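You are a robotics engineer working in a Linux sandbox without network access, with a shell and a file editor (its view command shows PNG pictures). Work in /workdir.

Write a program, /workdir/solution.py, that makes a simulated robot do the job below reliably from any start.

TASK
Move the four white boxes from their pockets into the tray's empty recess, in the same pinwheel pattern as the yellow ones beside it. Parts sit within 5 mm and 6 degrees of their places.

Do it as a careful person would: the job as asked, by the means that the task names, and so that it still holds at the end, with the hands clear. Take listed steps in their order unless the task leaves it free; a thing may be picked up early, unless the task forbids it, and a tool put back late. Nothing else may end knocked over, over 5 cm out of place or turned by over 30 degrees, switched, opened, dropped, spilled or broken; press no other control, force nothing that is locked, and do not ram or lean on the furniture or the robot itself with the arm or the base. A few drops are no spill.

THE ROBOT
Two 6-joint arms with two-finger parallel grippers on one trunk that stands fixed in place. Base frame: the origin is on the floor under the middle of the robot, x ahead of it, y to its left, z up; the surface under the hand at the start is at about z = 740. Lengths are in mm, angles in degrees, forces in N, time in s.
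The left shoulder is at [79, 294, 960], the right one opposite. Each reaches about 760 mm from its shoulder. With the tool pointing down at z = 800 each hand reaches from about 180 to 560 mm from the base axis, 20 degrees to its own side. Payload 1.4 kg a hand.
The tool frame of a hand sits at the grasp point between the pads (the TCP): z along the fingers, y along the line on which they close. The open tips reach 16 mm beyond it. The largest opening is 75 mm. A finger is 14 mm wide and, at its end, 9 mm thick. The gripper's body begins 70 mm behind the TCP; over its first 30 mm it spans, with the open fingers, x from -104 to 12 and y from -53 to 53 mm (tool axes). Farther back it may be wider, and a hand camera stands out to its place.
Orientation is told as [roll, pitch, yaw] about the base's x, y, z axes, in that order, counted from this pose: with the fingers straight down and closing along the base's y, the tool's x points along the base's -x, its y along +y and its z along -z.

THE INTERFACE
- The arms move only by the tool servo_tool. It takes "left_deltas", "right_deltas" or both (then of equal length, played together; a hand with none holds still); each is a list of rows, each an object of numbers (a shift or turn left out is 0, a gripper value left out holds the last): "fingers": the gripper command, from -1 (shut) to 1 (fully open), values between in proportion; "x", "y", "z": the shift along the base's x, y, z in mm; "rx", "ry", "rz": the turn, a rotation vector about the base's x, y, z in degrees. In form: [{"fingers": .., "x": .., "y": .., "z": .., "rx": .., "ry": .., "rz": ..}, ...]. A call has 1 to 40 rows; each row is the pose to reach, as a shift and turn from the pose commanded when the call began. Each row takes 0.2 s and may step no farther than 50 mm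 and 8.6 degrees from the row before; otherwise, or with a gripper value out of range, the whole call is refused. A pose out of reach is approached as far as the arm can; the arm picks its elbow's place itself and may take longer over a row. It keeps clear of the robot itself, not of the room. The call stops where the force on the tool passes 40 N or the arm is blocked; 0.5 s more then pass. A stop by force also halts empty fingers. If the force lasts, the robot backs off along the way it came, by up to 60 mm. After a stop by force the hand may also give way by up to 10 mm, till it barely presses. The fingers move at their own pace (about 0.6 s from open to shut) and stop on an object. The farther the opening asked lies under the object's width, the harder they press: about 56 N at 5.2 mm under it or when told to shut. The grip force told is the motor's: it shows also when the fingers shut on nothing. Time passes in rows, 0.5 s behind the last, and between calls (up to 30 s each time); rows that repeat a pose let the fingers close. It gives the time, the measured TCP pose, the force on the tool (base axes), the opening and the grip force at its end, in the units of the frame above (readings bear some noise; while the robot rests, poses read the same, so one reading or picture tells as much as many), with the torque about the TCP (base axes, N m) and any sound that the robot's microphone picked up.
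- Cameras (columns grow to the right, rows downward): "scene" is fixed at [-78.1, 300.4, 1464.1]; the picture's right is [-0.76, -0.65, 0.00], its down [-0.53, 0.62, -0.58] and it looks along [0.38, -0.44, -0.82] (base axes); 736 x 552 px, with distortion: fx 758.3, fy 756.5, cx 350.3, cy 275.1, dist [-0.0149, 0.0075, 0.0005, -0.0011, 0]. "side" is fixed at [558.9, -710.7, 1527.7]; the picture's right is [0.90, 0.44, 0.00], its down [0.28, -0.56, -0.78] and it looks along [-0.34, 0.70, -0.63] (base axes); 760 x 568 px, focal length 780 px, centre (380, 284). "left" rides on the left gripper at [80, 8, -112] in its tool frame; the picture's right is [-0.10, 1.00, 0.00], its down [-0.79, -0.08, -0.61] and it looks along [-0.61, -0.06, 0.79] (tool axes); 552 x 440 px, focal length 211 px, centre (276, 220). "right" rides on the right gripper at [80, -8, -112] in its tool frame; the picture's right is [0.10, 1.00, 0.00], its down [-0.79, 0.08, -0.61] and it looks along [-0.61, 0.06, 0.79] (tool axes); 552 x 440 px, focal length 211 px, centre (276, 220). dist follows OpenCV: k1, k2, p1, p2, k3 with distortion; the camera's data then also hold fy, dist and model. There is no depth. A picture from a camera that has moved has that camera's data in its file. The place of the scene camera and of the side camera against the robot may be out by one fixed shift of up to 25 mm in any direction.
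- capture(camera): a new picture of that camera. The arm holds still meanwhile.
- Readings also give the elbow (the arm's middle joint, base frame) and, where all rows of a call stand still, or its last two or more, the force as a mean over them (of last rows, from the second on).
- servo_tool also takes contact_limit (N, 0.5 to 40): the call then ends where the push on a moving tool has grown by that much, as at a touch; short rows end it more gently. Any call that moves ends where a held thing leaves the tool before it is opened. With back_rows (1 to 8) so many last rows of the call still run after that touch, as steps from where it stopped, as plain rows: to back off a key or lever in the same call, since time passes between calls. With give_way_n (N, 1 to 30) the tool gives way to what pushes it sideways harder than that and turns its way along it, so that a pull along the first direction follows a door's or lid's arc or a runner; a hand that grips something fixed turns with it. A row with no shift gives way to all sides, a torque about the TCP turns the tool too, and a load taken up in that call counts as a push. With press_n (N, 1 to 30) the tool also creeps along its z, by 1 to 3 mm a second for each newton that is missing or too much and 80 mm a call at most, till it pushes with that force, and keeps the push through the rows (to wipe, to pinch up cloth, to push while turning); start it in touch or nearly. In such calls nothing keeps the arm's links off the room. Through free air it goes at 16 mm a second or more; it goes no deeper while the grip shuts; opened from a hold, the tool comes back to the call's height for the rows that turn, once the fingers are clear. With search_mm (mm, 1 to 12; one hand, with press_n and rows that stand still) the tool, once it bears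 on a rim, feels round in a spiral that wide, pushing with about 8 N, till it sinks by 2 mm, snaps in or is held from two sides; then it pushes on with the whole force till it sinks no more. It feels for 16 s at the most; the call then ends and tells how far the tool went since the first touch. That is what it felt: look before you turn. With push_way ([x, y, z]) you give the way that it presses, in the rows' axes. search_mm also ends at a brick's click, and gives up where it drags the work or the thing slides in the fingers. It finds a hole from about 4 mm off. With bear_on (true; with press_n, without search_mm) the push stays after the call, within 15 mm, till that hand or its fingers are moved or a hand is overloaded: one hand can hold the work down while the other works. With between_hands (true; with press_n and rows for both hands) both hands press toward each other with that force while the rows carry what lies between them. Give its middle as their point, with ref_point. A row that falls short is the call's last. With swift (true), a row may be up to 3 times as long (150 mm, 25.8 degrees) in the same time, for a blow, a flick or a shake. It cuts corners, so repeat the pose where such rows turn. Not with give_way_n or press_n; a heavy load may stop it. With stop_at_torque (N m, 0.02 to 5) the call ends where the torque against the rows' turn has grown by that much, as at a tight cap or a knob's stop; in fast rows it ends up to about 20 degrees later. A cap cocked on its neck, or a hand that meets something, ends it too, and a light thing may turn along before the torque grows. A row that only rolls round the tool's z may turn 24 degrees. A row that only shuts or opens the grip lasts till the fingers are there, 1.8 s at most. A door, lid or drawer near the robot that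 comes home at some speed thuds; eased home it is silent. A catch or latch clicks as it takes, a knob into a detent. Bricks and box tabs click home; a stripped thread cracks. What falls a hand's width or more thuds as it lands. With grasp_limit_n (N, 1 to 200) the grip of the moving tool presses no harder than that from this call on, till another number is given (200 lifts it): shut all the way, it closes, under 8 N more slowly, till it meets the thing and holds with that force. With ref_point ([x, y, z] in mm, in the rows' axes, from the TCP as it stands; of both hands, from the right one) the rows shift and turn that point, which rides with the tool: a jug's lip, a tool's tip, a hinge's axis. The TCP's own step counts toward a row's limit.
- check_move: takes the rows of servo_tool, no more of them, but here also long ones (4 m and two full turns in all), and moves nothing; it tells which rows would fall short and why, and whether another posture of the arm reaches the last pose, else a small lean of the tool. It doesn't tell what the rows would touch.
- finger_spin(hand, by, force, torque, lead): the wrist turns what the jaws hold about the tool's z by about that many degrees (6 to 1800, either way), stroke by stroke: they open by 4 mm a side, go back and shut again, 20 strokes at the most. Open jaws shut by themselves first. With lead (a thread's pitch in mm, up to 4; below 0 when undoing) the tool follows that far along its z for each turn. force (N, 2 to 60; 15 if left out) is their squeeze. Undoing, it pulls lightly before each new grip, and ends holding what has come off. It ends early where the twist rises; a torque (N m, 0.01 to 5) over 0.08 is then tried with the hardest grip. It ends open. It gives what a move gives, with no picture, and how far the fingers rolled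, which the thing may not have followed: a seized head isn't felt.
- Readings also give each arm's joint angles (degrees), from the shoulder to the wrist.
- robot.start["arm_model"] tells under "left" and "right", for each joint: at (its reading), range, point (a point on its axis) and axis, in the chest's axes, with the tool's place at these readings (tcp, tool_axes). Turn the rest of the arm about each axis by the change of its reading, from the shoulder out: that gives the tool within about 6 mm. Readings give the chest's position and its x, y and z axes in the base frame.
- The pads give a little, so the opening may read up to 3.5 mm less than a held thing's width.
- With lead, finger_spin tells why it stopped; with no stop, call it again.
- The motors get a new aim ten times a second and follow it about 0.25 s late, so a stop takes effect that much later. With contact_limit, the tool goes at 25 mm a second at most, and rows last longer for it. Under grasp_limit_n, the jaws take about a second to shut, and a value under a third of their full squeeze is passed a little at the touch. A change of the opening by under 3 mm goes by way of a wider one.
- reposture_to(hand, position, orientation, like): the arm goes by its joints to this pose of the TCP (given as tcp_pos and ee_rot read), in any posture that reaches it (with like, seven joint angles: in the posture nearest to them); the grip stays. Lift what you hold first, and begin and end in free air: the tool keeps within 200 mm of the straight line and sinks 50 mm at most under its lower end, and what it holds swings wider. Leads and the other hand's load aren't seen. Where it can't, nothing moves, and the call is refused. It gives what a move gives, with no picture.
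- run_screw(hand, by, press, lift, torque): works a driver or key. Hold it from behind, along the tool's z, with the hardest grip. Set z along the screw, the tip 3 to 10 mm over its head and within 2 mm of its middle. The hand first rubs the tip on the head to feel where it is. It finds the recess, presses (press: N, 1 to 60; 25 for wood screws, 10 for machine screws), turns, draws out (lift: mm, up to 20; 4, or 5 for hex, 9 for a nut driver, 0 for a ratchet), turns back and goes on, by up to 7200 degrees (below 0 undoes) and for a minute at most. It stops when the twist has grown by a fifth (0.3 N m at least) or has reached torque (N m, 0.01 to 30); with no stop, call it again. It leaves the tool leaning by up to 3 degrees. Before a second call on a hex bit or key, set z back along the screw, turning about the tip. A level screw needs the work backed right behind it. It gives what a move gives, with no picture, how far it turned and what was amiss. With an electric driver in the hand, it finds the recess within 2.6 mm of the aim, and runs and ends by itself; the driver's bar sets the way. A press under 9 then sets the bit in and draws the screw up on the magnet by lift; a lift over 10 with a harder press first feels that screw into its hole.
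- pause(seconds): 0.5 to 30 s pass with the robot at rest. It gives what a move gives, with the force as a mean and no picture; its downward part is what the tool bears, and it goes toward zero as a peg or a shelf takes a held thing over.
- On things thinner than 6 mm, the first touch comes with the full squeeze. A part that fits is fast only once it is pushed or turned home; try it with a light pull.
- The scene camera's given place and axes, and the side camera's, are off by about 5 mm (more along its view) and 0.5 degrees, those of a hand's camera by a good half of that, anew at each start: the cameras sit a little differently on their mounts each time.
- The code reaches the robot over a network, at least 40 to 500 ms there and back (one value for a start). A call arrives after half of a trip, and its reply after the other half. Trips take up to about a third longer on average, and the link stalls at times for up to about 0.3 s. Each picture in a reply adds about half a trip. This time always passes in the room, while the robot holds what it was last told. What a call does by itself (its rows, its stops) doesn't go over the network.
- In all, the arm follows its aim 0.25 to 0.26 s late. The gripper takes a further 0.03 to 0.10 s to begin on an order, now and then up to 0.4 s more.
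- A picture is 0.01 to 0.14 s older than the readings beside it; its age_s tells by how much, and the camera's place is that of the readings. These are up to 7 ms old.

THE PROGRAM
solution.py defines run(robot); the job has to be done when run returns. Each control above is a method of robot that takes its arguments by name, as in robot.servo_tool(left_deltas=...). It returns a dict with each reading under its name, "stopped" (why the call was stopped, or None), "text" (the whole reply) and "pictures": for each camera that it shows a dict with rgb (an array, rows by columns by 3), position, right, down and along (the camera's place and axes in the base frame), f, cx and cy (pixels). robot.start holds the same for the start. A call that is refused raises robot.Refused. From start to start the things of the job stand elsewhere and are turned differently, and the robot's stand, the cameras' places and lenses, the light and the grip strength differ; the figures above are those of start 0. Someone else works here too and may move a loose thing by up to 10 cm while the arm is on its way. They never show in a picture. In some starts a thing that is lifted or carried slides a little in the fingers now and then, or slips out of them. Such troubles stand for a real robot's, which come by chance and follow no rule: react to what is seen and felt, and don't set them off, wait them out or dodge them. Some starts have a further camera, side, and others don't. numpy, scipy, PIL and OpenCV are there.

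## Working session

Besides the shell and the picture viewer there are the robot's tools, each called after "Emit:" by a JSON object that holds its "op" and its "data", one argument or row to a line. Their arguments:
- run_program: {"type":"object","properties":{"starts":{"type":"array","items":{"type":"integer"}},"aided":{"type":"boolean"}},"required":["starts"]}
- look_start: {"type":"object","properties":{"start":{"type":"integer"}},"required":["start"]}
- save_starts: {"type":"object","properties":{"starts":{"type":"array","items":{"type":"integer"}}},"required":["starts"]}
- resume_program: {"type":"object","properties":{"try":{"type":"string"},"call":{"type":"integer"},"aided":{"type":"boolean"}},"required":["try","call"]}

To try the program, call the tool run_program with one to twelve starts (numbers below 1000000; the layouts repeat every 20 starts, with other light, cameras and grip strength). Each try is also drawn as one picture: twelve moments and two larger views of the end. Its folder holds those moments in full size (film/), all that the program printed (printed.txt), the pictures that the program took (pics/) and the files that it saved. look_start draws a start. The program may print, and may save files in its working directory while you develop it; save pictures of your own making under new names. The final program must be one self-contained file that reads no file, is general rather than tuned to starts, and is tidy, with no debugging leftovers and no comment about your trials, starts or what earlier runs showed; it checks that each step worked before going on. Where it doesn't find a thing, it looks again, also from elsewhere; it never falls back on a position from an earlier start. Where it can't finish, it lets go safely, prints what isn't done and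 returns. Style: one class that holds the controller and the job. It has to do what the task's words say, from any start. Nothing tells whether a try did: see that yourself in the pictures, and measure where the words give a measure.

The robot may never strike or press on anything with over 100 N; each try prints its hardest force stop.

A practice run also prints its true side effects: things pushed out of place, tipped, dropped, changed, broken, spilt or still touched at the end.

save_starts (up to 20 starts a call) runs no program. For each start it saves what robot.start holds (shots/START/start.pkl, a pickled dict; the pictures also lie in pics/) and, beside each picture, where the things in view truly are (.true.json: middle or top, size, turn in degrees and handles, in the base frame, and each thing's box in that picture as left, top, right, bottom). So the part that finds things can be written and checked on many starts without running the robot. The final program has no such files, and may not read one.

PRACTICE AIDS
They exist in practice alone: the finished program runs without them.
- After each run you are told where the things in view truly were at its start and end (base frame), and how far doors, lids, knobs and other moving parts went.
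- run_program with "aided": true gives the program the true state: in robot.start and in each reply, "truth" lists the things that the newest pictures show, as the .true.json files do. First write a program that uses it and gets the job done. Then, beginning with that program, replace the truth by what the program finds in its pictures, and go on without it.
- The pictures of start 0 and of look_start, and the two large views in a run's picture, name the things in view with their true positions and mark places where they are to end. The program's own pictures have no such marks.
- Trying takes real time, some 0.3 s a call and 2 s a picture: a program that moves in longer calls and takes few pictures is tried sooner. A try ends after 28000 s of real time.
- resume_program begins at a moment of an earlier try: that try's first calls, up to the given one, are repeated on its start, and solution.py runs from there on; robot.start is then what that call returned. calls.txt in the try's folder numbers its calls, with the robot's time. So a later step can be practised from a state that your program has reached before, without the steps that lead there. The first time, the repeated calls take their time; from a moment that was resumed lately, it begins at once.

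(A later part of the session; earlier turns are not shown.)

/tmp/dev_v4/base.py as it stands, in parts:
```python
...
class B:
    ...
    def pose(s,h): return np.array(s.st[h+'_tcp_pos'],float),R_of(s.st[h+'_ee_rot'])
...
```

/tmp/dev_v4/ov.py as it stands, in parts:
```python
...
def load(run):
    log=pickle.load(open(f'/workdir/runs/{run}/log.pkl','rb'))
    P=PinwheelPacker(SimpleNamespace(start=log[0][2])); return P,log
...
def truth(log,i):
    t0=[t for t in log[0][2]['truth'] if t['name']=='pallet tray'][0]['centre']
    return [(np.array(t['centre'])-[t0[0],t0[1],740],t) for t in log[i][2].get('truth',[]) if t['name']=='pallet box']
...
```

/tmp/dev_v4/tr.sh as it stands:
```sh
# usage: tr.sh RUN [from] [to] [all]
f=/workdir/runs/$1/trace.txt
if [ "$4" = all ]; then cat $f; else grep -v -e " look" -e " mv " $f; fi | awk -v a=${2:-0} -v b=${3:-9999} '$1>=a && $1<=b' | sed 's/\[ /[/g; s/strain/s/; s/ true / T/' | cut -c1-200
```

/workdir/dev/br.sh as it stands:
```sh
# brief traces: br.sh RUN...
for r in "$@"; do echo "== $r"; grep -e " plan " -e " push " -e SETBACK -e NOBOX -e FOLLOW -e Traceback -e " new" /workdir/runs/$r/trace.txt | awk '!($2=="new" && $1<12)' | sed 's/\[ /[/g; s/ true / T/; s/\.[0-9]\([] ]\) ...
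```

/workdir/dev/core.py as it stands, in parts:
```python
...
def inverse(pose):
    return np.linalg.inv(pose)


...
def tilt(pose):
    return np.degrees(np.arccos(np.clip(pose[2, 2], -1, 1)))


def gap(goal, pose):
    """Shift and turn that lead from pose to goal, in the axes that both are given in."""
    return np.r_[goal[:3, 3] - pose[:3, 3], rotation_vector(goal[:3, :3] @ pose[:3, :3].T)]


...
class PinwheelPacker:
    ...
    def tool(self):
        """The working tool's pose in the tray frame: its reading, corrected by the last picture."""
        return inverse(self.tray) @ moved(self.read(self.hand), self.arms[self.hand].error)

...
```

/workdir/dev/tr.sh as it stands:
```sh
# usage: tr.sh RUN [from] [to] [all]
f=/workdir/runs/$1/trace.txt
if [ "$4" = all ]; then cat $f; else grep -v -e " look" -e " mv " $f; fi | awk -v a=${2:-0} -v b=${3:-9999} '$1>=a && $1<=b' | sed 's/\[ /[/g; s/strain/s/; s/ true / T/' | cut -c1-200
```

View /workdir/runs/017_start11/film.png

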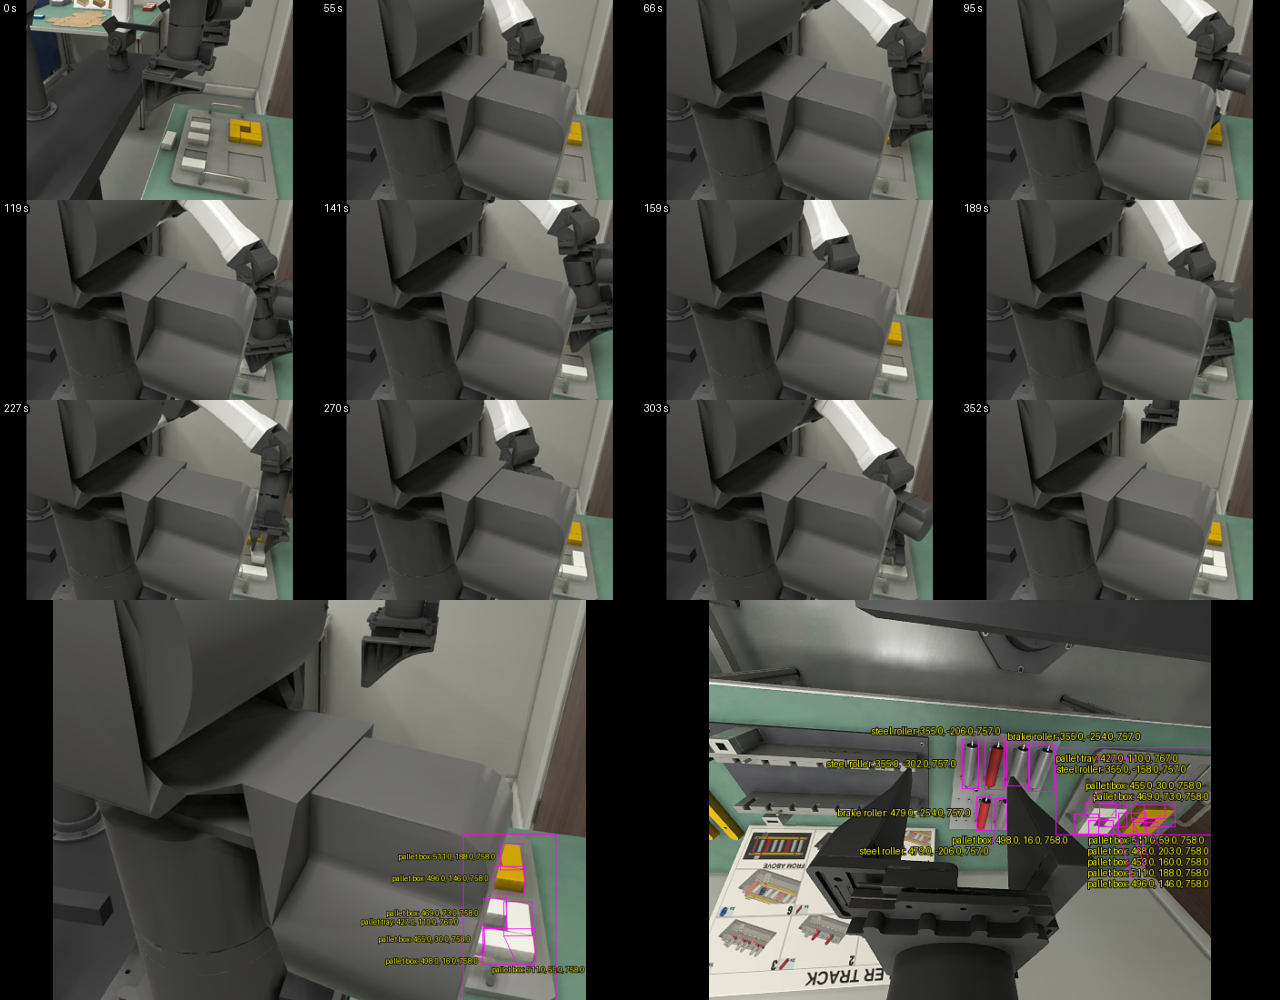

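Emit:
{"op": "run_program", "data": {
  "starts": [13,14,15,16,18,19,125,126,129,123],
  "aided": true
}}

```text
start 13: the program ran to its end; ended at 280 s after 179 calls; force stops 0; side effects: none; picture: runs/018_start13/film.png
truly, at the start (base frame, mm): pallet box middle [405.0, 12.0, 758.0], turned -90.0 degrees; pallet box middle [405.0, -40.0, 758.0], turned -90.0 degrees; pallet box middle [405.0, -92.0, 758.0], turned -90.0 degrees; pallet box middle [436.0, -247.0, 751.0], turned -29.0 degrees; steel roller middle [405.0, -308.0, 757.0], turned -90.0 degrees; steel roller middle [405.0, -356.0, 757.0], turned -90.0 degrees; brake roller middle [405.0, -404.0, 757.0], turned -90.0 degrees; pallet tray middle [477.0, -40.0, 767.0], turned -90.0 degrees; steel roller middle [529.0, -308.0, 757.0], turned -90.0 degrees; steel roller middle [529.0, -356.0, 757.0], turned -90.0 degrees; pallet box middle [503.0, 10.0, 758.0], turned -180.0 degrees; steel roller middle [405.0, -452.0, 757.0], turned -90.0 degrees; brake roller middle [529.0, -404.0, 757.0], turned -90.0 degrees; pallet box middle [546.0, -5.0, 758.0], turned -90.0 degrees; pallet box middle [518.0, 53.0, 758.0], turned 90.0 degrees; pallet box middle [561.0, 38.0, 758.0], turned 0.0 degrees
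truly, at the end (base frame, mm): pallet box middle [545.0, -134.0, 758.0], turned -90.0 degrees; pallet box middle [502.0, -120.0, 758.0], turned 0.0 degrees; pallet box middle [518.0, -77.0, 758.0], turned -90.0 degrees; pallet box middle [562.0, -92.0, 758.0], turned 0.0 degrees; steel roller middle [405.0, -356.0, 757.0], turned -90.0 degrees; steel roller middle [405.0, -308.0, 757.0], turned -90.0 degrees; brake roller middle [405.0, -404.0, 757.0], turned -90.0 degrees; steel roller middle [405.0, -452.0, 757.0], turned -90.0 degrees; steel roller middle [529.0, -356.0, 757.0], turned -90.0 degrees; steel roller middle [529.0, -308.0, 757.0], turned -90.0 degrees; brake roller middle [529.0, -404.0, 757.0], turned -90.0 degrees; pallet tray middle [477.0, -40.0, 767.0], turned -90.0 degrees; pallet box middle [518.0, 53.0, 758.0], turned 90.0 degrees
Done: the four white boxes sit in the recess.

start 14: the program ran to its end; ended at 404 s after 207 calls; force stops 0; side effects: none; picture: runs/018_start14/film.png
truly, at the start (base frame, mm): pallet box middle [305.0, 62.0, 758.0], turned -90.0 degrees; pallet box middle [305.0, 10.0, 758.0], turned -90.0 degrees; pallet box middle [305.0, -42.0, 758.0], turned -90.0 degrees; pallet box middle [305.0, -94.0, 758.0], turned -90.0 degrees; pallet box middle [418.0, 103.0, 758.0], turned 90.0 degrees; pallet box middle [403.0, 60.0, 758.0], turned -180.0 degrees; steel roller middle [305.0, -258.0, 757.0], turned -90.0 degrees; pallet tray middle [377.0, 10.0, 767.0], turned -90.0 degrees; pallet box middle [461.0, 88.0, 758.0], turned 0.0 degrees; pallet box middle [446.0, 45.0, 758.0], turned -90.0 degrees; steel roller middle [305.0, -306.0, 757.0], turned -90.0 degrees; steel roller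 middle [429.0, -258.0, 757.0], turned -90.0 degrees; steel roller middle [429.0, -306.0, 757.0], turned -90.0 degrees; brake roller middle [305.0, -354.0, 757.0], turned -90.0 degrees; brake roller middle [429.0, -354.0, 757.0], turned -90.0 degrees; steel roller middle [305.0, -402.0, 757.0], turned -90.0 degrees
truly, at the end (base frame, mm): pallet box middle [444.0, -80.0, 758.0], turned -90.0 degrees; pallet box middle [402.0, -69.0, 758.0], turned 0.0 degrees; pallet box middle [416.0, -26.0, 758.0], turned -91.0 degrees; pallet box middle [461.0, -38.0, 758.0], turned 180.0 degrees; brake roller middle [305.0, -354.0, 757.0], turned -90.0 degrees; steel roller middle [305.0, -306.0, 757.0], turned -90.0 degrees; steel roller middle [305.0, -402.0, 757.0], turned -90.0 degrees; steel roller middle [305.0, -258.0, 757.0], turned -90.0 degrees; brake roller middle [429.0, -354.0, 757.0], turned -90.0 degrees; steel roller middle [429.0, -306.0, 757.0], turned -90.0 degrees; steel roller middle [429.0, -258.0, 757.0], turned -90.0 degrees; pallet box middle [418.0, 103.0, 758.0], turned 90.0 degrees; pallet box middle [403.0, 60.0, 758.0], turned 180.0 degrees; pallet box middle [460.0, 88.0, 758.0], turned 0.0 degrees; pallet box middle [446.0, 45.0, 758.0], turned -90.0 degrees; pallet tray middle [377.0, 10.0, 767.0], turned -90.0 degrees
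Setback: the box slipped out of the fingers
Done: the four white boxes sit in the recess.

start 15: the program ran to its end; ended at 349 s after 238 calls; force stops 0; side effects: none; picture: runs/018_start15/film.png
truly, at the start (base frame, mm): pallet box middle [355.0, 162.0, 758.0], turned -90.0 degrees; pallet box middle [355.0, 110.0, 758.0], turned -90.0 degrees; pallet box middle [355.0, 58.0, 758.0], turned -90.0 degrees; pallet box middle [355.0, 6.0, 758.0], turned -90.0 degrees; steel roller middle [355.0, -158.0, 757.0], turned -90.0 degrees; steel roller middle [355.0, -206.0, 757.0], turned -90.0 degrees; pallet box middle [468.0, 203.0, 758.0], turned 90.0 degrees; pallet box middle [453.0, 160.0, 758.0], turned -180.0 degrees; pallet box middle [511.0, 188.0, 758.0], turned 0.0 degrees; brake roller middle [355.0, -254.0, 757.0], turned -90.0 degrees; steel roller middle [479.0, -158.0, 757.0], turned -90.0 degrees; pallet box middle [496.0, 145.0, 758.0], turned -90.0 degrees; pallet tray middle [427.0, 110.0, 767.0], turned -90.0 degrees; steel roller middle [479.0, -206.0, 757.0], turned -90.0 degrees; steel roller middle [355.0, -302.0, 757.0], turned -90.0 degrees; brake roller middle [479.0, -254.0, 757.0], turned -90.0 degrees
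truly, at the end (base frame, mm): pallet box middle [498.0, 20.0, 758.0], turned -90.0 degrees; pallet box middle [469.0, 73.0, 758.0], turned -92.0 degrees; pallet box middle [512.0, 62.0, 758.0], turned 0.0 degrees; pallet box middle [455.0, 30.0, 758.0], turned 0.0 degrees; steel roller middle [355.0, -302.0, 757.0], turned -90.0 degrees; brake roller middle [355.0, -254.0, 757.0], turned -90.0 degrees; steel roller middle [355.0, -206.0, 757.0], turned -90.0 degrees; steel roller middle [355.0, -158.0, 757.0], turned -90.0 degrees; brake roller middle [479.0, -254.0, 757.0], turned -90.0 degrees; pallet box middle [468.0, 203.0, 758.0], turned 90.0 degrees; steel roller middle [479.0, -206.0, 757.0], turned -90.0 degrees; pallet box middle [453.0, 160.0, 758.0], turned -180.0 degrees; steel roller middle [479.0, -158.0, 757.0], turned -90.0 degrees; pallet box middle [511.0, 188.0, 758.0], turned 0.0 degrees; pallet tray middle [427.0, 110.0, 767.0], turned -90.0 degrees; pallet box middle [496.0, 145.0, 758.0], turned -90.0 degrees
Setback: the box has turned in the fingers
Done: the four white boxes sit in the recess.

start 16: the program ran to its end; ended at 284 s after 174 calls; force stops 0; side effects: none; picture: runs/018_start16/film.png
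truly, at the start (base frame, mm): pallet box middle [355.0, 162.0, 758.0], turned -90.0 degrees; pallet box middle [355.0, 110.0, 758.0], turned -90.0 degrees; pallet box middle [273.0, -1.0, 751.0], turned -171.0 degrees; pallet box middle [301.0, -76.0, 751.0], turned 52.0 degrees; steel roller middle [355.0, -158.0, 757.0], turned -90.0 degrees; steel roller middle [355.0, -206.0, 757.0], turned -90.0 degrees; brake roller middle [355.0, -254.0, 757.0], turned -90.0 degrees; steel roller middle [479.0, -158.0, 757.0], turned -90.0 degrees; steel roller middle [479.0, -206.0, 757.0], turned -90.0 degrees; steel roller middle [355.0, -302.0, 757.0], turned -90.0 degrees; pallet box middle [453.0, 160.0, 758.0], turned 180.0 degrees; brake roller middle [479.0, -254.0, 757.0], turned -90.0 degrees; pallet tray middle [427.0, 110.0, 767.0], turned -90.0 degrees; pallet box middle [468.0, 203.0, 758.0], turned 90.0 degrees; pallet box middle [496.0, 145.0, 758.0], turned -90.0 degrees; pallet box middle [511.0, 188.0, 758.0], turned 0.0 degrees
truly, at the end (base frame, mm): pallet box middle [512.0, 58.0, 758.0], turned 180.0 degrees; pallet box middle [495.0, 16.0, 758.0], turned -90.0 degrees; pallet box middle [470.0, 73.0, 758.0], turned 90.0 degrees; pallet box middle [452.0, 30.0, 758.0], turned 180.0 degrees; steel roller middle [355.0, -302.0, 757.0], turned -90.0 degrees; brake roller middle [355.0, -254.0, 757.0], turned -90.0 degrees; steel roller middle [355.0, -206.0, 757.0], turned -90.0 degrees; steel roller middle [355.0, -158.0, 757.0], turned -90.0 degrees; brake roller middle [479.0, -254.0, 757.0], turned -90.0 degrees; pallet box middle [468.0, 203.0, 758.0], turned 90.0 degrees; steel roller middle [479.0, -206.0, 757.0], turned -90.0 degrees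; pallet box middle [453.0, 160.0, 758.0], turned 180.0 degrees; steel roller middle [479.0, -158.0, 757.0], turned -90.0 degrees; pallet box middle [511.0, 188.0, 758.0], turned 0.0 degrees; pallet tray middle [427.0, 110.0, 767.0], turned -90.0 degrees; pallet box middle [496.0, 145.0, 758.0], turned -90.0 degrees
Done: the four white boxes sit in the recess.

start 18: the program ran to its end; ended at 336 s after 182 calls; force stops 0; side effects: none; picture: runs/018_start18/film.png
truly, at the start (base frame, mm): pallet box middle [405.0, 12.0, 758.0], turned -90.0 degrees; pallet box middle [405.0, -40.0, 758.0], turned -90.0 degrees; pallet box middle [335.0, -114.0, 751.0], turned -3.0 degrees; pallet box middle [327.0, -194.0, 751.0], turned -26.0 degrees; steel roller middle [405.0, -308.0, 757.0], turned -90.0 degrees; steel roller middle [405.0, -356.0, 757.0], turned -90.0 degrees; brake roller middle [405.0, -404.0, 757.0], turned -90.0 degrees; steel roller middle [529.0, -308.0, 757.0], turned -90.0 degrees; steel roller middle [405.0, -452.0, 757.0], turned -90.0 degrees; steel roller middle [529.0, -356.0, 757.0], turned -90.0 degrees; pallet tray middle [477.0, -40.0, 767.0], turned -90.0 degrees; brake roller middle [529.0, -404.0, 757.0], turned -90.0 degrees; pallet box middle [503.0, 10.0, 758.0], turned 180.0 degrees; pallet box middle [518.0, 53.0, 758.0], turned 90.0 degrees; pallet box middle [546.0, -5.0, 758.0], turned -90.0 degrees; pallet box middle [561.0, 38.0, 758.0], turned 0.0 degrees
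truly, at the end (base frame, mm): pallet box middle [562.0, -88.0, 758.0], turned -180.0 degrees; pallet box middle [548.0, -131.0, 758.0], turned -90.0 degrees; pallet box middle [506.0, -120.0, 758.0], turned 0.0 degrees; pallet box middle [520.0, -77.0, 758.0], turned 90.0 degrees; steel roller middle [405.0, -356.0, 757.0], turned -90.0 degrees; brake roller middle [405.0, -404.0, 757.0], turned -90.0 degrees; steel roller middle [405.0, -308.0, 757.0], turned -90.0 degrees; steel roller middle [405.0, -452.0, 757.0], turned -90.0 degrees; steel roller middle [529.0, -356.0, 757.0], turned -90.0 degrees; brake roller middle [529.0, -404.0, 757.0], turned -90.0 degrees; steel roller middle [529.0, -308.0, 757.0], turned -90.0 degrees; pallet box middle [518.0, 53.0, 758.0], turned 90.0 degrees; pallet tray middle [477.0, -40.0, 767.0], turned -90.0 degrees
Done: the four white boxes sit in the recess.

start 19: the program ran to its end; ended at 308 s after 174 calls; force stops 0; side effects: none; picture: runs/018_start19/film.png
truly, at the start (base frame, mm): pallet box middle [405.0, 12.0, 758.0], turned -90.0 degrees; pallet box middle [327.0, 12.0, 751.0], turned -166.0 degrees; pallet box middle [321.0, -103.0, 751.0], turned 12.0 degrees; pallet box middle [405.0, -144.0, 758.0], turned -90.0 degrees; steel roller middle [405.0, -308.0, 757.0], turned -90.0 degrees; steel roller middle [405.0, -356.0, 757.0], turned -90.0 degrees; brake roller middle [405.0, -404.0, 757.0], turned -90.0 degrees; steel roller middle [529.0, -308.0, 757.0], turned -90.0 degrees; steel roller middle [529.0, -356.0, 757.0], turned -90.0 degrees; pallet tray middle [477.0, -40.0, 767.0], turned -90.0 degrees; steel roller middle [405.0, -452.0, 757.0], turned -90.0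 degrees; pallet box middle [503.0, 10.0, 758.0], turned 180.0 degrees; pallet box middle [518.0, 53.0, 758.0], turned 90.0 degrees; brake roller middle [529.0, -404.0, 757.0], turned -90.0 degrees; pallet box middle [546.0, -5.0, 758.0], turned -90.0 degrees; pallet box middle [561.0, 38.0, 758.0], turned 0.0 degrees
truly, at the end (base frame, mm): pallet box middle [506.0, -120.0, 758.0], turned -180.0 degrees; pallet box middle [548.0, -131.0, 758.0], turned -90.0 degrees; pallet box middle [520.0, -76.0, 758.0], turned 90.0 degrees; pallet box middle [562.0, -88.0, 758.0], turned -180.0 degrees; steel roller middle [405.0, -356.0, 757.0], turned -90.0 degrees; brake roller middle [405.0, -404.0, 757.0], turned -90.0 degrees; steel roller middle [405.0, -308.0, 757.0], turned -90.0 degrees; steel roller middle [405.0, -452.0, 757.0], turned -90.0 degrees; steel roller middle [529.0, -356.0, 757.0], turned -90.0 degrees; brake roller middle [529.0, -404.0, 757.0], turned -90.0 degrees; steel roller middle [529.0, -308.0, 757.0], turned -90.0 degrees; pallet tray middle [477.0, -40.0, 767.0], turned -90.0 degrees; pallet box middle [518.0, 53.0, 758.0], turned 90.0 degrees
Done: the four white boxes sit in the recess.

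start 125: the program ran to its end; ended at 290 s after 198 calls; force stops 0; side effects: none; picture: runs/018_start125/film.png
truly, at the start (base frame, mm): pallet box middle [405.0, 12.0, 758.0], turned -90.0 degrees; pallet box middle [405.0, -40.0, 758.0], turned -90.0 degrees; pallet box middle [405.0, -92.0, 758.0], turned -90.0 degrees; pallet box middle [356.0, -209.0, 751.0], turned 48.0 degrees; steel roller middle [405.0, -308.0, 757.0], turned -90.0 degrees; steel roller middle [405.0, -356.0, 757.0], turned -90.0 degrees; pallet tray middle [477.0, -40.0, 767.0], turned -90.0 degrees; steel roller middle [529.0, -308.0, 757.0], turned -90.0 degrees; brake roller middle [405.0, -404.0, 757.0], turned -90.0 degrees; steel roller middle [529.0, -356.0, 757.0], turned -90.0 degrees; pallet box middle [503.0, 10.0, 758.0], turned -180.0 degrees; steel roller middle [405.0, -452.0, 757.0], turned -90.0 degrees; pallet box middle [546.0, -5.0, 758.0], turned -90.0 degrees; brake roller middle [529.0, -404.0, 757.0], turned -90.0 degrees; pallet box middle [518.0, 53.0, 758.0], turned 90.0 degrees; pallet box middle [561.0, 38.0, 758.0], turned 0.0 degrees
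truly, at the end (base frame, mm): pallet box middle [548.0, -131.0, 758.0], turned -90.0 degrees; pallet box middle [562.0, -88.0, 758.0], turned -180.0 degrees; pallet box middle [519.0, -76.0, 758.0], turned -89.0 degrees; pallet box middle [505.0, -120.0, 758.0], turned 0.0 degrees; steel roller middle [405.0, -356.0, 757.0], turned -90.0 degrees; steel roller middle [405.0, -308.0, 757.0], turned -90.0 degrees; brake roller middle [405.0, -404.0, 757.0], turned -90.0 degrees; steel roller middle [405.0, -452.0, 757.0], turned -90.0 degrees; steel roller middle [529.0, -356.0, 757.0], turned -90.0 degrees; steel roller middle [529.0, -308.0, 757.0], turned -90.0 degrees; brake roller middle [529.0, -404.0, 757.0], turned -90.0 degrees; pallet tray middle [477.0, -40.0, 767.0], turned -90.0 degrees; pallet box middle [518.0, 53.0, 758.0], turned 90.0 degrees
Done: the four white boxes sit in the recess.

start 126: the program ran to its end; ended at 458 s after 297 calls; force stops 0; side effects: none; picture: runs/018_start126/film.png
truly, at the start (base frame, mm): pallet box middle [455.0, 12.0, 758.0], turned -90.0 degrees; pallet box middle [455.0, -40.0, 758.0], turned -90.0 degrees; pallet box middle [455.0, -92.0, 758.0], turned -90.0 degrees; pallet box middle [384.0, -121.0, 751.0], turned 179.0 degrees; steel roller middle [455.0, -308.0, 757.0], turned -90.0 degrees; steel roller middle [455.0, -356.0, 757.0], turned -90.0 degrees; brake roller middle [455.0, -404.0, 757.0], turned -90.0 degrees; pallet tray middle [527.0, -40.0, 767.0], turned -90.0 degrees; steel roller middle [579.0, -308.0, 757.0], turned -90.0 degrees; steel roller middle [455.0, -452.0, 757.0], turned -90.0 degrees; steel roller middle [579.0, -356.0, 757.0], turned -90.0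 degrees; pallet box middle [553.0, 10.0, 758.0], turned -180.0 degrees; pallet box middle [596.0, -5.0, 758.0], turned -90.0 degrees; brake roller middle [579.0, -404.0, 757.0], turned -90.0 degrees; pallet box middle [568.0, 53.0, 758.0], turned 90.0 degrees; pallet box middle [611.0, 38.0, 758.0], turned 0.0 degrees
truly, at the end (base frame, mm): pallet box middle [569.0, -74.0, 758.0], turned -90.0 degrees; pallet box middle [552.0, -116.0, 758.0], turned 0.0 degrees; pallet box middle [596.0, -130.0, 758.0], turned -90.0 degrees; pallet box middle [612.0, -88.0, 758.0], turned -180.0 degrees; steel roller middle [455.0, -356.0, 757.0], turned -90.0 degrees; steel roller middle [455.0, -308.0, 757.0], turned -90.0 degrees; brake roller middle [455.0, -404.0, 757.0], turned -90.0 degrees; steel roller middle [455.0, -452.0, 757.0], turned -90.0 degrees; steel roller middle [579.0, -356.0, 757.0], turned -90.0 degrees; steel roller middle [579.0, -308.0, 757.0], turned -90.0 degrees; brake roller middle [579.0, -404.0, 757.0], turned -90.0 degrees
Setback: the box has turned in the fingers
Setback: the hand is held up
Setback: the box has turned in the fingers
Setback: the hand is held up
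Done: the four white boxes sit in the recess.

start 129: the program ran to its end; ended at 395 s after 227 calls; force stops 0; side effects: none; picture: runs/018_start129/film.png
truly, at the start (base frame, mm): pallet box middle [227.0, -9.0, 751.0], turned -6.0 degrees; pallet box middle [305.0, -90.0, 758.0], turned -90.0 degrees; pallet box middle [305.0, -142.0, 758.0], turned -90.0 degrees; pallet box middle [227.0, -191.0, 751.0], turned 147.0 degrees; steel roller middle [305.0, -358.0, 757.0], turned -90.0 degrees; steel roller middle [305.0, -406.0, 757.0], turned -90.0 degrees; pallet box middle [418.0, 3.0, 758.0], turned 90.0 degrees; pallet box middle [403.0, -40.0, 758.0], turned -180.0 degrees; brake roller middle [305.0, -454.0, 757.0], turned -90.0 degrees; steel roller middle [429.0, -358.0, 757.0], turned -90.0 degrees; pallet tray middle [377.0, -90.0, 767.0], turned -90.0 degrees; pallet box middle [461.0, -12.0, 758.0], turned 0.0 degrees; steel roller middle [429.0, -406.0, 757.0], turned -90.0 degrees; pallet box middle [446.0, -55.0, 758.0], turned -90.0 degrees; steel roller middle [305.0, -502.0, 757.0], turned -90.0 degrees; brake roller middle [429.0, -454.0, 757.0], turned -90.0 degrees
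truly, at the end (base frame, mm): pallet box middle [444.0, -182.0, 758.0], turned 90.0 degrees; pallet box middle [402.0, -166.0, 758.0], turned 0.0 degrees; pallet box middle [462.0, -138.0, 758.0], turned -180.0 degrees; pallet box middle [416.0, -124.0, 758.0], turned -90.0 degrees; steel roller middle [305.0, -358.0, 757.0], turned -90.0 degrees; steel roller middle [305.0, -406.0, 757.0], turned -90.0 degrees; brake roller middle [305.0, -454.0, 757.0], turned -90.0 degrees; steel roller middle [305.0, -502.0, 757.0], turned -90.0 degrees; steel roller middle [429.0, -358.0, 757.0], turned -90.0 degrees; steel roller middle [429.0, -406.0, 757.0], turned -90.0 degrees; brake roller middle [429.0, -454.0, 757.0], turned -90.0 degrees; pallet tray middle [377.0, -90.0, 767.0], turned -90.0 degrees; pallet box middle [403.0, -40.0, 758.0], turned -180.0 degrees; pallet box middle [446.0, -55.0, 758.0], turned -90.0 degrees; pallet box middle [418.0, 3.0, 758.0], turned 90.0 degrees; pallet box middle [461.0, -12.0, 758.0], turned 0.0 degrees
Setback: the box slipped out of the fingers
Setback: the hand is held up
Done: the four white boxes sit in the recess.

start 123: the program ran to its end; ended at 304 s after 172 calls; force stops 0; side effects: none; picture: runs/018_start123/film.png
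truly, at the start (base frame, mm): pallet box middle [355.0, 62.0, 758.0], turned -90.0 degrees; pallet box middle [355.0, 10.0, 758.0], turned -90.0 degrees; pallet box middle [355.0, -42.0, 758.0], turned -90.0 degrees; pallet box middle [355.0, -94.0, 758.0], turned -90.0 degrees; pallet box middle [453.0, 60.0, 758.0], turned -180.0 degrees; pallet box middle [468.0, 103.0, 758.0], turned 90.0 degrees; pallet tray middle [427.0, 10.0, 767.0], turned -90.0 degrees; pallet box middle [496.0, 45.0, 758.0], turned -90.0 degrees; pallet box middle [511.0, 88.0, 758.0], turned 0.0 degrees; steel roller middle [355.0, -258.0, 757.0], turned -90.0 degrees; steel roller middle [355.0, -306.0, 757.0], turned -90.0 degrees; steel roller middle [479.0, -258.0, 757.0], turned -90.0 degrees; brake roller middle [355.0, -354.0, 757.0], turned -90.0 degrees; steel roller middle [479.0, -306.0, 757.0], turned -90.0 degrees; steel roller middle [355.0, -402.0, 757.0], turned -90.0 degrees; brake roller middle [479.0, -354.0, 757.0], turned -90.0 degrees
truly, at the end (base frame, mm): pallet box middle [496.0, -84.0, 758.0], turned -90.0 degrees; pallet box middle [452.0, -70.0, 758.0], turned 0.0 degrees; pallet box middle [512.0, -42.0, 758.0], turned 0.0 degrees; pallet box middle [469.0, -27.0, 758.0], turned -88.0 degrees; brake roller middle [355.0, -354.0, 757.0], turned -90.0 degrees; steel roller middle [355.0, -306.0, 757.0], turned -90.0 degrees; steel roller middle [355.0, -402.0, 757.0], turned -90.0 degrees; steel roller middle [355.0, -258.0, 757.0], turned -90.0 degrees; brake roller middle [479.0, -354.0, 757.0], turned -90.0 degrees; steel roller middle [479.0, -306.0, 757.0], turned -90.0 degrees; steel roller middle [479.0, -258.0, 757.0], turned -90.0 degrees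; pallet box middle [468.0, 103.0, 758.0], turned 90.0 degrees; pallet box middle [453.0, 60.0, 758.0], turned 180.0 degrees; pallet box middle [511.0, 88.0, 758.0], turned 0.0 degrees; pallet box middle [496.0, 45.0, 758.0], turned -90.0 degrees; pallet tray middle [427.0, 10.0, 767.0], turned -90.0 degrees
Done: the four white boxes sit in the recess.
```

```bash
cd /workdir/dev; sh br.sh 018_start14 018_start15 018_start126 018_start129 | uniq
```

```text
== 018_start14
  3 plan right box [-71 53 18 0 0 0] slot [26 -78 18 0 0 90] grip [0 2 16 0 -15 -90] 56 back 0 0 1 6.5s
 17 SETBACK the box slipped out of the fingers
 22 new [-71 53 18 0 0 0] 0.97 78 T[-74 51 22] -89 8
 22 plan right box [-71 0 18 0 0 0] slot [26 -78 18 0 0 90] grip [-1 0 16 0 -10 0] 28 back 0 0 1 8.0s
 63 plan right box [-70 -51 18 0 0 0] slot [40 -35 18 0 0 0] grip [-0 -2 16 0 -15 90] 56 back 0 0 1 3.8s
101 plan right box [-71 -104 18 0 0 0] slot [83 -50 18 0 0 -90] grip [-0 -2 16 0 -15 90] 56 back 0 0 1 3.5s
149 plan right box [-71 53 18 0 0 0] slot [90 -93 23 0 0 180] grip [0 2 16 0 -15 -90] 56 back 21 1 0 1.6s
184 push right axis 0 box [88 -90 20 -1 6 -179] way [-11 3 24 0 -15 -90] 0.0
== 018_start15
  3 plan left box [-71 -51 18 0 -1 0] slot [83 -50 18 0 0 -90] grip [-0 -2 16 0 -15 90] 56 back 0 0 1 8.0s
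 34 plan left box [-71 -104 18 0 0 0] slot [69 -93 18 0 0 180] grip [-0 -3 16 0 -20 90] 56 back 0 0 1 5.0s
 68 SETBACK the box has turned in the fingers
 84 new [-21 -66 22 -1 0 90] 0.95 80 T[-21 -66 22] 0 0
 84 plan right box [-71 52 18 1 0 0] slot [69 -93 18 0 0 180] grip [0 6 16 0 -35 -90] 56 back 0 2 1 4.0s
133 plan right box [-21 -66 22 -1 0 90] slot [26 -78 18 0 0 90] grip [0 3 16 0 -20 -90] 56 back 0 0 2 3.7s
183 plan left box [-71 0 18 0 -1 0] slot [19 -35 23 0 0 0] grip [0 2 16 0 -15 -90] 56 back 21 2 0 1.6s
217 push left axis 0 box [20 -38 22 0 3 0] way [-11 3 24 0 -15 -90] 0.0
== 018_start126
  3 plan right box [-142 -80 11 0 0 89] slot [83 -50 18 0 0 -90] grip [-0 -6 16 0 -35 90] 56 back 0 1 8 5.2s
 36 plan right box [-71 53 18 0 0 0] slot [40 -35 18 0 0 0] grip [-4 0 16 0 -25 0] 28 back 0 0 7 3.6s
 73 plan right box [-71 0 18 0 -1 0] slot [26 -78 18 0 0 90] grip [-6 0 16 0 -35 0] 28 back 0 2 5 2.2s
104 SETBACK the box has turned in the fingers
117 new [-17 -108 22 0 0 89] 0.93 70 T[-17 -108 22] -1 0
117 plan right box [-17 -108 22 0 0 89] slot [26 -78 18 0 0 90] grip [-1 0 16 0 5 180] 28 back 0 3 5 3.5s
136 SETBACK the hand is held up
149 new [-15 -105 22 -1 0 90] 0.88 66 T[-16 -105 22] 0 0
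149 plan right box [-15 -105 22 -1 0 90] slot [26 -78 18 0 0 90] grip [-6 0 16 0 -35 0] 28 back 0 5 5 3.5s
177 SETBACK the box has turned in the fingers
190 new [-18 -107 22 0 0 90] 0.89 75 T[-19 -107 22] -1 0
190 plan right box [-18 -107 22 0 0 90] slot [26 -78 18 0 0 90] grip [-1 0 16 0 5 180] 28 back 0 6 5 3.4s
205 SETBACK the hand is held up
218 new [-15 -104 22 0 0 90] 0.95 71 T[-16 -104 22] 0 0
218 plan right box [-15 -104 22 0 0 90] slot [26 -78 18 0 0 90] grip [-18 0 16 0 -20 0] 28 back 0 7 5 2.7s
228 NOBOX [-15 -103 22 0 0 90] 0.86 18 T[-15 -104 22] 0 0
259 plan right box [-70 -51 18 0 -1 0] slot [69 -93 18 0 0 180] grip [18 0 16 0 -25 180] 28 back 0 5 0 2.0s
== 018_start129
  3 plan right box [-149 -101 11 0 0 57] slot [26 -78 18 0 0 90] grip [-5 0 16 0 15 0] 28 back 0 5 2 4.9s
 15 SETBACK the box slipped out of the fingers
 21 new [62 -60 18 -1 0 158] 0.99 86 T[62 -61 18] -112 0
 21 plan right box [62 -60 18 -1 0 158] slot [26 -78 18 0 0 90] grip [0 2 16 0 -15 -90] 56 back 0 0 2 6.1s
 50 SETBACK the hand is held up
 63 new [-16 -64 22 0 0 90] 0.99 83 T[-17 -65 22] 180 0
 63 plan right box [-16 -64 22 0 0 90] slot [40 -35 18 0 0 0] grip [-0 -2 16 0 -15 90] 56 back 0 0 2 5.9s
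 97 plan right box [-71 0 18 1 -1 0] slot [26 -78 18 0 0 90] grip [-1 0 16 0 -10 0] 28 back 0 0 2 5.7s
131 plan right box [-70 -51 18 0 0 0] slot [83 -50 18 0 0 -90] grip [-0 -2 16 0 -15 90] 56 back 0 0 2 3.3s
172 plan right box [-150 82 11 0 0 83] slot [90 -93 23 0 0 180] grip [-0 -1 16 0 10 -90] 56 back 21 2 0 1.4s
205 push right axis 0 box [86 -91 18 0 0 -179] way [-11 3 24 0 -15 -90] 0.0
```

```bash
cd /workdir/dev; sh tr.sh 018_start126 86 104 all | grep -v look | sed 's/\.[0-9]\([] ]\)/\1/g; s/ -0/ 0/g' | cut -c1-170; echo; sh tr.sh 018_start126 128 136 all | grep -v look| sed 's/\.[0-9]\([] ]\)/\1/g; s/ -0/ 0/g' | cut -c1-170;  echo; sh tr.sh 018_start129 32 50 all | grep -v look| sed 's/\.[0-9]\([] ]\)/\1/g; s/ -0/ 0/g' | cut -c1-170; echo;  sh tr.sh 018_start15 46 68 all | grep -v look| sed 's/\.[0-9]\([] ]\)/\1/g; s/ -0/ 0/g' | cut -c1-170
```

```text
 86 mv r 2 [0 0 3 0 0 0] -> [-75 1 32 0 -35 0] F [-0 1 0] op 44  t 140.4
 87 box [-70 0 18 0 0 0] 0.76 61 T[-72 0 18] -90 0
 88 mv r 2 [-1 0 3 0 0 0] -> [-75 0 34 0 -35 0] F [0 0 0] op 44  t 141.7
 89 box [-69 0 18 0 0 0] 0.89 71 T[-72 0 18] -90 0
 90 mv r 3 [0 0 0 0 0 0] -> [-76 1 34 0 -34 0] F [0 0 0] op 26  t 143.4
 91 box [-69 1 18 0 0 1] 0.97 31 T[-72 1 19] -90 1
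 92 mv r 5 [0 0 20 0 0 0] -> [-79 0 49 0 -34 1] F [-0 0 0] op 26  t 145.3
 92 PLACE
 93 mv r 17 [109 -92 23 0 0 89] -> [31 -90 79 -1 -34 90] F [-1 0 0] op 26  t 149.5
 94 held [26 -84 62 1 3 90] 0.88 42 [-1 0 0 0 0 0] s [0 0 0] T[27 -87 63] 0 3
 95 mv r 4 [3 -2 -15 3 -1 0] -> [30 -92 62 0 -34 90] F [1 0 0] op 26  t 154.4
 96 held [29 -85 46 0 0 90] 0.91 43 [-0 0 0 0 0 0] s [0 0 1] T[30 -89 46] 0 1
 97 mv r 5 [0 0 -18 0 0 0] -> [32 -92 47 0 -34 90] F [-0 0 0] op 26  t 156.4
 98 held [32 -85 32 0 0 90] 0.87 20 [-0 0 0 0 0 0] s [-0 0 -2] T[32 -88 32] 0 2
 99 mv r 4 [-2 13 -3 0 0 0] -> [31 -81 44 0 -34 90] F [0 0 0] op 26  t 158.1
100 held [32 -76 28 0 0 89] 0.85 22 [-0 0 0 0 0 0] s [-1 1 -2] T[32 -80 28] -1 2
101 mv r 2 [-2 4 0 0 0 0] -> [31 -80 41 0 -35 89] F [-0 0 0] op 26  t 159.3
102 held [30 -74 26 0 -1 89] 0.87 20 [-0 0 0 0 0 0] s [-2 2 0] T[30 -77 26] -1 1
103 mv r 2 [-0 4 0 -1 0 0] -> [30 -79 41 0 -33 89] F [-1 -1 0] op 26  t 160.6
104 held [30 -69 25 0 -32 89] 0.83 29 [0 3 0 33 0 0] s [-1 5 0] T[29 -76 26] -1 2
104 SETBACK the box has turned in the fingers
104 RECOVER
104 SET_ASIDE
104 SET_DOWN

128 mv r 3 [-2 0 -7 0 1 0] -> [-18 -107 36 0 4 89] F [-0 0 0] op 44  t 207.4
129 box [-17 -107 22 0 0 -90] 0.95 72 T[-17 -108 22] -1 0
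130 mv r 2 [0 0 2 0 0 0] -> [-18 -106 37 0 5 89] F [-1 0 0] op 44  t 208.7
131 box [-17 -107 21 0 0 -91] 0.96 75 T[-17 -108 22] -1 0
132 mv r 3 [0 0 0 0 0 0] -> [-17 -106 37 0 4 89] F [0 0 0] op 26  t 210.3
133 box [-17 -107 22 0 0 -91] 0.95 40 T[-17 -108 22] -1 0
134 mv r 5 [0 0 20 0 0 0] -> [-18 -107 49 0 5 89] F [1 0 0] op 26  t 212.2
134 PLACE
135 mv r 32 [48 24 23 0 0 -179] -> [-15 -104 104 0 4 70] F [-1 0 -1] op 26  t 214.6
136 mv r 8 [-43 -19 28 0 0 0] -> [-58 -125 126 0 4 70] F [1 0 0] op 26  t 216.8
136 SETBACK the hand is held up
136 RECOVER
136 SET_ASIDE
136 SET_DOWN

 32 mv r 3 [0 0 0 0 0 0] -> [60 -62 34 0 -15 68] F [-1 0 0] op 54  t 98.4
 33 box [61 -59 18 -1 0 158] 1.00 50 T[62 -61 19] -112 0
 34 mv r 5 [0 0 20 0 0 0] -> [57 -63 48 0 -14 68] F [0 0 0] op 54  t 100.4
 34 PLACE
 35 mv r 15 [-30 -11 25 -1 0 -68] -> [27 -72 76 4 -16 0] F [1 0 0] op 54  t 104.2
 36 held [30 -72 61 -1 -4 90] 1.00 75 [0 0 0 0 1 0] s [0 0 0] T[29 -72 61] -180 4
 37 mv r 4 [0 0 -12 -4 1 0] -> [27 -76 65 0 -15 0] F [-0 0 0] op 54  t 107.2
 38 held [31 -76 49 0 0 89] 1.00 75 [0 0 0 0 1 0] s [-0 1 -1] T[31 -77 49] 179 0
 39 mv r 5 [-1 1 -21 0 0 1] -> [28 -75 45 0 -14 0] F [0 0 0] op 54  t 109.2
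 40 held [32 -75 30 0 0 89] 0.88 65 [-0 0 1 0 1 0] s [-3 1 -3] T[32 -75 29] 179 0
 41 mv r 4 [-2 0 -14 0 0 0] -> [28 -74 34 0 -14 0] F [0 0 4] op 54  t 111.1
 42 held [31 -74 19 -2 0 90] 0.94 46 [-0 0 1 0 -1 0] s [-3 1 -7] T[31 -74 19] -180 0
 43 mv r 2 [-0 0 -3 0 2 0] -> [28 -74 34 0 -13 0] F [-2 0 6] op 54  t 112.5
 44 held [31 -74 19 0 0 90] 0.88 45 [-0 0 1 0 0 0] s [-5 1 -11] T[31 -74 19] -180 2
 45 mv r 2 [-1 0 -3 0 0 0] -> [29 -74 35 0 -12 0] F [-0 0 7] op 54  t 113.9
 46 held [32 -73 19 0 0 90] 0.82 42 [-0 0 1 0 0 0] s [-6 1 -15] T[32 -74 19] -180 3
 47 mv r 4 [-9 -8 0 0 0 0] -> [29 -75 34 1 -14 0] F [-0 0 8] op 54  t 115.7
 48 held [32 -74 19 -1 -1 90] 0.88 45 [-0 0 0 0 -1 0] s [-15 -5 -15] T[32 -75 19] -180 2
 49 mv r 3 [-9 -7 0 -1 1 0] -> [29 -76 35 1 -14 0] F [-0 1 7] op 54  t 117.5
 50 mv r 5 [23 9 12 0 0 0] -> [32 -75 36 0 -10 0] F [-1 0 1] op 54  t 119.2
 50 SETBACK the hand is held up
 50 RECOVER
 50 SET_ASIDE
 50 SET_DOWN

 46 held [64 -101 62 2 0 -179] 0.91 70 [0 0 1 -1 0 0] s [0 0 0] T[64 -100 63] -90 1
 47 mv l 4 [0 5 -14 2 0 0] -> [64 -93 63 0 -17 -90] F [-1 0 0] op 54  t 107.4
 48 held [64 -96 47 0 0 179] 0.90 69 [-0 0 0 0 0 0] s [0 0 0] T[64 -95 49] -90 3
 49 mv l 5 [0 0 -19 0 0 0] -> [64 -92 43 0 -17 -90] F [0 0 0] op 54  t 109.2
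 50 held [63 -95 27 -1 0 179] 0.92 58 [-0 0 0 0 0 0] s [1 0 0] T[63 -94 29] -90 3
 51 mv l 3 [1 9 0 -1 0 0] -> [64 -87 39 0 -19 -89] F [2 -2 0] op 54  t 110.6
 52 held [63 -92 24 2 0 180] 0.82 49 [-0 0 0 0 0 0] s [3 4 4] T[63 -90 25] -90 1
 53 mv l 2 [1 4 0 2 0 0] -> [64 -87 41 0 -19 -90] F [-0 -2 -1] op 54  t 111.8
 54 held [63 -92 25 1 0 179] 0.77 47 [-0 0 0 0 0 0] s [4 8 2] T[64 -90 26] -91 1
 55 mv l 2 [1 0 0 1 0 0] -> [69 -88 48 0 -17 -90] F [2 -1 -1] op 54  t 113.0
 56 held [69 -91 31 -1 0 179] 0.90 56 [-0 0 0 1 0 0] s [0 7 -3] T[69 -90 33] -90 2
 57 mv l 2 [-3 0 -2 -1 0 0] -> [69 -88 41 0 -18 -90] F [1 -2 0] op 54  t 114.2
 58 held [68 -92 24 0 0 179] 0.85 50 [-0 0 0 0 0 0] s [-2 9 0] T[69 -90 26] -90 2
 59 mv l 2 [-3 0 0 0 0 0] -> [68 -88 40 0 -18 -90] F [0 -2 -1] op 54  t 115.4
 60 held [68 -92 24 0 0 179] 0.86 51 [-0 0 0 0 0 0] s [-4 9 0] T[68 -91 26] -90 2
 61 mv l 2 [-2 0 0 0 0 0] -> [66 -88 42 0 -18 -90] F [0 0 0] op 54  t 116.6
 62 held [65 -92 25 0 0 -179] 0.89 54 [-0 0 0 0 0 0] s [-4 8 0] T[66 -90 27] -90 2
 63 mv l 3 [-0 0 -10 0 0 0] -> [65 -89 37 0 -18 -89] F [1 -1 0] op 54  t 118.0
 64 held [65 -92 18 -8 0 -179] 0.87 41 [-0 1 -2 8 0 0] s [-4 9 -5] T[65 -91 22] -90 2
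 65 mv l 3 [7 2 0 -8 0 0] -> [67 -87 35 -1 -25 -89] F [0 -2 0] op 54  t 120.1
 66 held [65 -93 20 7 0 -179] 0.83 29 [-0 0 0 0 0 0] s [1 10 -3] T[66 -91 20] -90 5
 67 mv l 3 [6 -2 0 7 0 0] -> [71 -88 34 0 -19 -90] F [-2 -1 0] op 54  t 121.5
 68 held [71 -90 16 -9 0 179] 0.79 34 [0 1 -1 10 0 0] s [3 8 -2] T[71 -90 19] -90 1
 68 SETBACK the box has turned in the fingers
 68 RECOVER
 68 SET_ASIDE
 68 SET_DOWN
```

```bash
cd /workdir/dev; cat > t19.py <<'EOF'
from ov import *
import os
rows=[]
for run in sorted(os.listdir('../runs')):
    if run[:3] not in sys.argv[1:]: continue
    log=pickle.load(open(f'/workdir/runs/{run}/log.pkl','rb'))
    for i,(n,kw,r) in enumerate(log):
        if run=='018_start126' and i==135: print(r['text'][:500])
        d=r.get('dbg')
        if not d or d['anchor'] is None or not r.get('fits') or not r['fits'][-1][2]: continue
        (pose,sh,cnt),_,_=r['fits'][-1]; tool=inverse(d['mount']@d['tray']); prior=tool@d['anchor']
        T=truth(log,i)
        if not T: continue
        w,t=min(T,key=lambda w:np.linalg.norm(w[0]-pose[:3,3]))
        if np.linalg.norm(w-pose[:3,3])>20: continue
        g=gap(pose,prior); rows.append((run,i,np.linalg.norm(g[3:]),tilt(pose),tilt(prior),t['tilt'],sh,cnt,g[2],pose[2,3]-w[2],prior[2,3]-w[2],np.linalg.norm((pose[:3,3]-w)[:2]),np.linalg.norm((prior[:3,3]-w)[:2])))
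A=np.array([r[2:] for r in rows]); print(len(A))
print('swing tiltfit tiltprior true share n dz zerr zerrprior xy xyprior')
print(np.percentile(A,[1,10,50,90,99],axis=0))
print('rms tilt err fit',np.sqrt(np.mean((A[:,1]-A[:,3])**2)),'prior',np.sqrt(np.mean((A[:,2]-A[:,3])**2)))
for r in rows:
    if r[2]>4.5 or abs(r[4]-r[5])>5 or abs(r[10])>4 or abs(r[9])>3.2: print(r[0],r[1],np.array(r[2:]).round(1).tolist())
EOF
python3 t19.py 009 017 018 | cut -c1-200 | head -90
```

```text
clock: 214.6
left_tcp_pos: [273.3, 356.2, 979.9]
left_ee_rot: [-2.2, 2.0, 0.8]
left_contact_force: [-0.2, 0.1, 0.0]
left_ft_torque: [0.03, -0.04, 0.0]
left_opening: 74.8
left_grip_force: 0.0
left_joint angles: [-13.5, 0.3, 0.0, 104.7, 77.4, 88.3, -12.7]
left_elbow: [84.8, 303.9, 1223.0]
right_tcp_pos: [513.8, -144.6, 842.8]
right_ee_rot: [1.7, 3.3, 74.0]
right_contact_force: [-1.6, 0.7, -1.2]
right_ft_torque: [-0.04, 0.02, -0.01]
right_opening: 26.6
right_grip_force: 54.9
right_joint angles: [23
806
swing tiltfit tiltprior true share n dz zerr zerrprior xy xyprior
[[ 0.06  0.11  0.07  0.    0.77 13.05 -5.18 -3.05 -1.99  0.13  0.21]
 [ 0.18  0.27  0.27  0.    0.84 30.   -3.04 -1.49 -1.11  0.47  0.54]
 [ 0.73  0.78  0.93  1.    0.94 54.   -0.04 -0.13 -0.11  1.31  1.55]
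 [ 2.08  2.47  2.48  3.    1.   74.    1.07  0.89  1.89  2.76  3.02]
 [ 4.25  7.27  6.35  6.    1.   81.    2.22  1.82  5.15  3.94  3.88]]
rms tilt err fit 1.8490964702829493 prior 1.1129423239912217
009_start1 92 [0.4, 4.9, 4.7, 5.0, 0.9, 74.0, -3.8, 0.3, 4.0, 0.3, 1.6]
017_start102 68 [2.7, 0.8, 3.2, 0.0, 0.8, 47.0, -3.9, 1.8, 5.7, 0.3, 2.6]
017_start102 70 [2.3, 0.7, 3.0, 0.0, 0.9, 54.0, -3.8, 1.7, 5.5, 0.6, 3.2]
017_start102 72 [0.7, 1.7, 2.4, 1.0, 0.8, 33.0, -6.9, -2.3, 4.6, 2.7, 2.4]
017_start102 74 [1.2, 0.3, 1.4, 2.0, 0.9, 30.0, -6.9, -1.8, 5.0, 2.9, 2.5]
017_start102 76 [1.1, 0.3, 1.4, 2.0, 0.9, 31.0, -7.0, -2.0, 5.0, 2.7, 2.5]
017_start102 78 [0.9, 0.6, 1.5, 2.0, 0.8, 28.0, -6.9, -2.0, 4.9, 2.4, 1.8]
017_start102 80 [1.0, 0.8, 1.7, 1.0, 0.8, 30.0, -6.9, -2.3, 4.6, 2.5, 2.2]
017_start102 82 [0.2, 0.1, 0.2, 3.0, 0.8, 28.0, -7.4, -2.1, 5.4, 2.1, 1.7]
017_start102 84 [0.3, 0.5, 0.1, 3.0, 0.8, 28.0, -3.2, 2.1, 5.3, 2.0, 1.8]
017_start102 86 [0.2, 0.8, 0.9, 2.0, 0.8, 28.0, -3.4, 1.1, 4.6, 2.6, 2.7]
017_start102 88 [0.8, 1.5, 0.7, 2.0, 0.9, 29.0, -3.8, 1.6, 5.4, 2.3, 2.3]
017_start102 90 [1.3, 1.0, 0.3, 3.0, 1.0, 33.0, -3.9, 1.2, 5.2, 2.0, 1.8]
017_start102 92 [2.3, 1.6, 1.0, 4.0, 1.0, 34.0, -4.6, 0.6, 5.2, 0.7, 1.1]
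017_start102 94 [1.5, 0.3, 1.5, 4.0, 0.8, 31.0, -4.3, 0.3, 4.6, 1.6, 2.0]
017_start102 96 [2.1, 1.3, 1.2, 4.0, 0.9, 33.0, -4.6, 0.1, 4.8, 1.7, 2.2]
017_start102 98 [3.4, 1.5, 1.9, 5.0, 0.8, 34.0, -5.0, -0.2, 4.8, 1.8, 1.9]
017_start102 100 [5.0, 2.0, 3.1, 6.0, 0.9, 32.0, -5.7, -0.2, 5.5, 0.7, 1.1]
017_start102 102 [3.3, 1.5, 4.8, 8.0, 0.9, 31.0, -5.2, 0.2, 5.4, 1.3, 1.6]
017_start107 18 [0.9, 4.6, 4.1, 4.0, 0.7, 61.0, -5.8, -5.2, 0.6, 3.4, 3.5]
017_start107 32 [4.4, 2.2, 2.2, 1.0, 0.8, 47.0, -4.0, -3.7, 0.3, 3.5, 3.8]
017_start107 34 [4.4, 1.4, 3.1, 2.0, 0.9, 49.0, -3.9, -3.4, 0.5, 3.2, 3.4]
017_start110 127 [5.5, 4.1, 1.7, 2.0, 1.0, 76.0, 2.9, 0.9, -2.0, 0.7, 2.9]
018_start126 104 [34.0, 32.9, 1.1, 2.0, 0.8, 29.0, -0.3, -0.8, -0.5, 6.3, 2.0]
018_start126 167 [1.6, 0.6, 1.0, 1.0, 0.9, 25.0, -3.1, -4.3, -1.2, 1.1, 0.5]
018_start126 177 [30.2, 29.7, 2.1, 2.0, 1.0, 22.0, -2.9, -3.4, -0.5, 5.4, 0.5]
018_start15 64 [8.2, 8.2, 0.1, 2.0, 0.9, 41.0, -2.8, -3.7, -0.9, 1.0, 2.8]
018_start15 68 [10.2, 9.4, 0.9, 1.0, 0.8, 34.0, -1.4, -2.3, -0.9, 0.8, 3.5]
```

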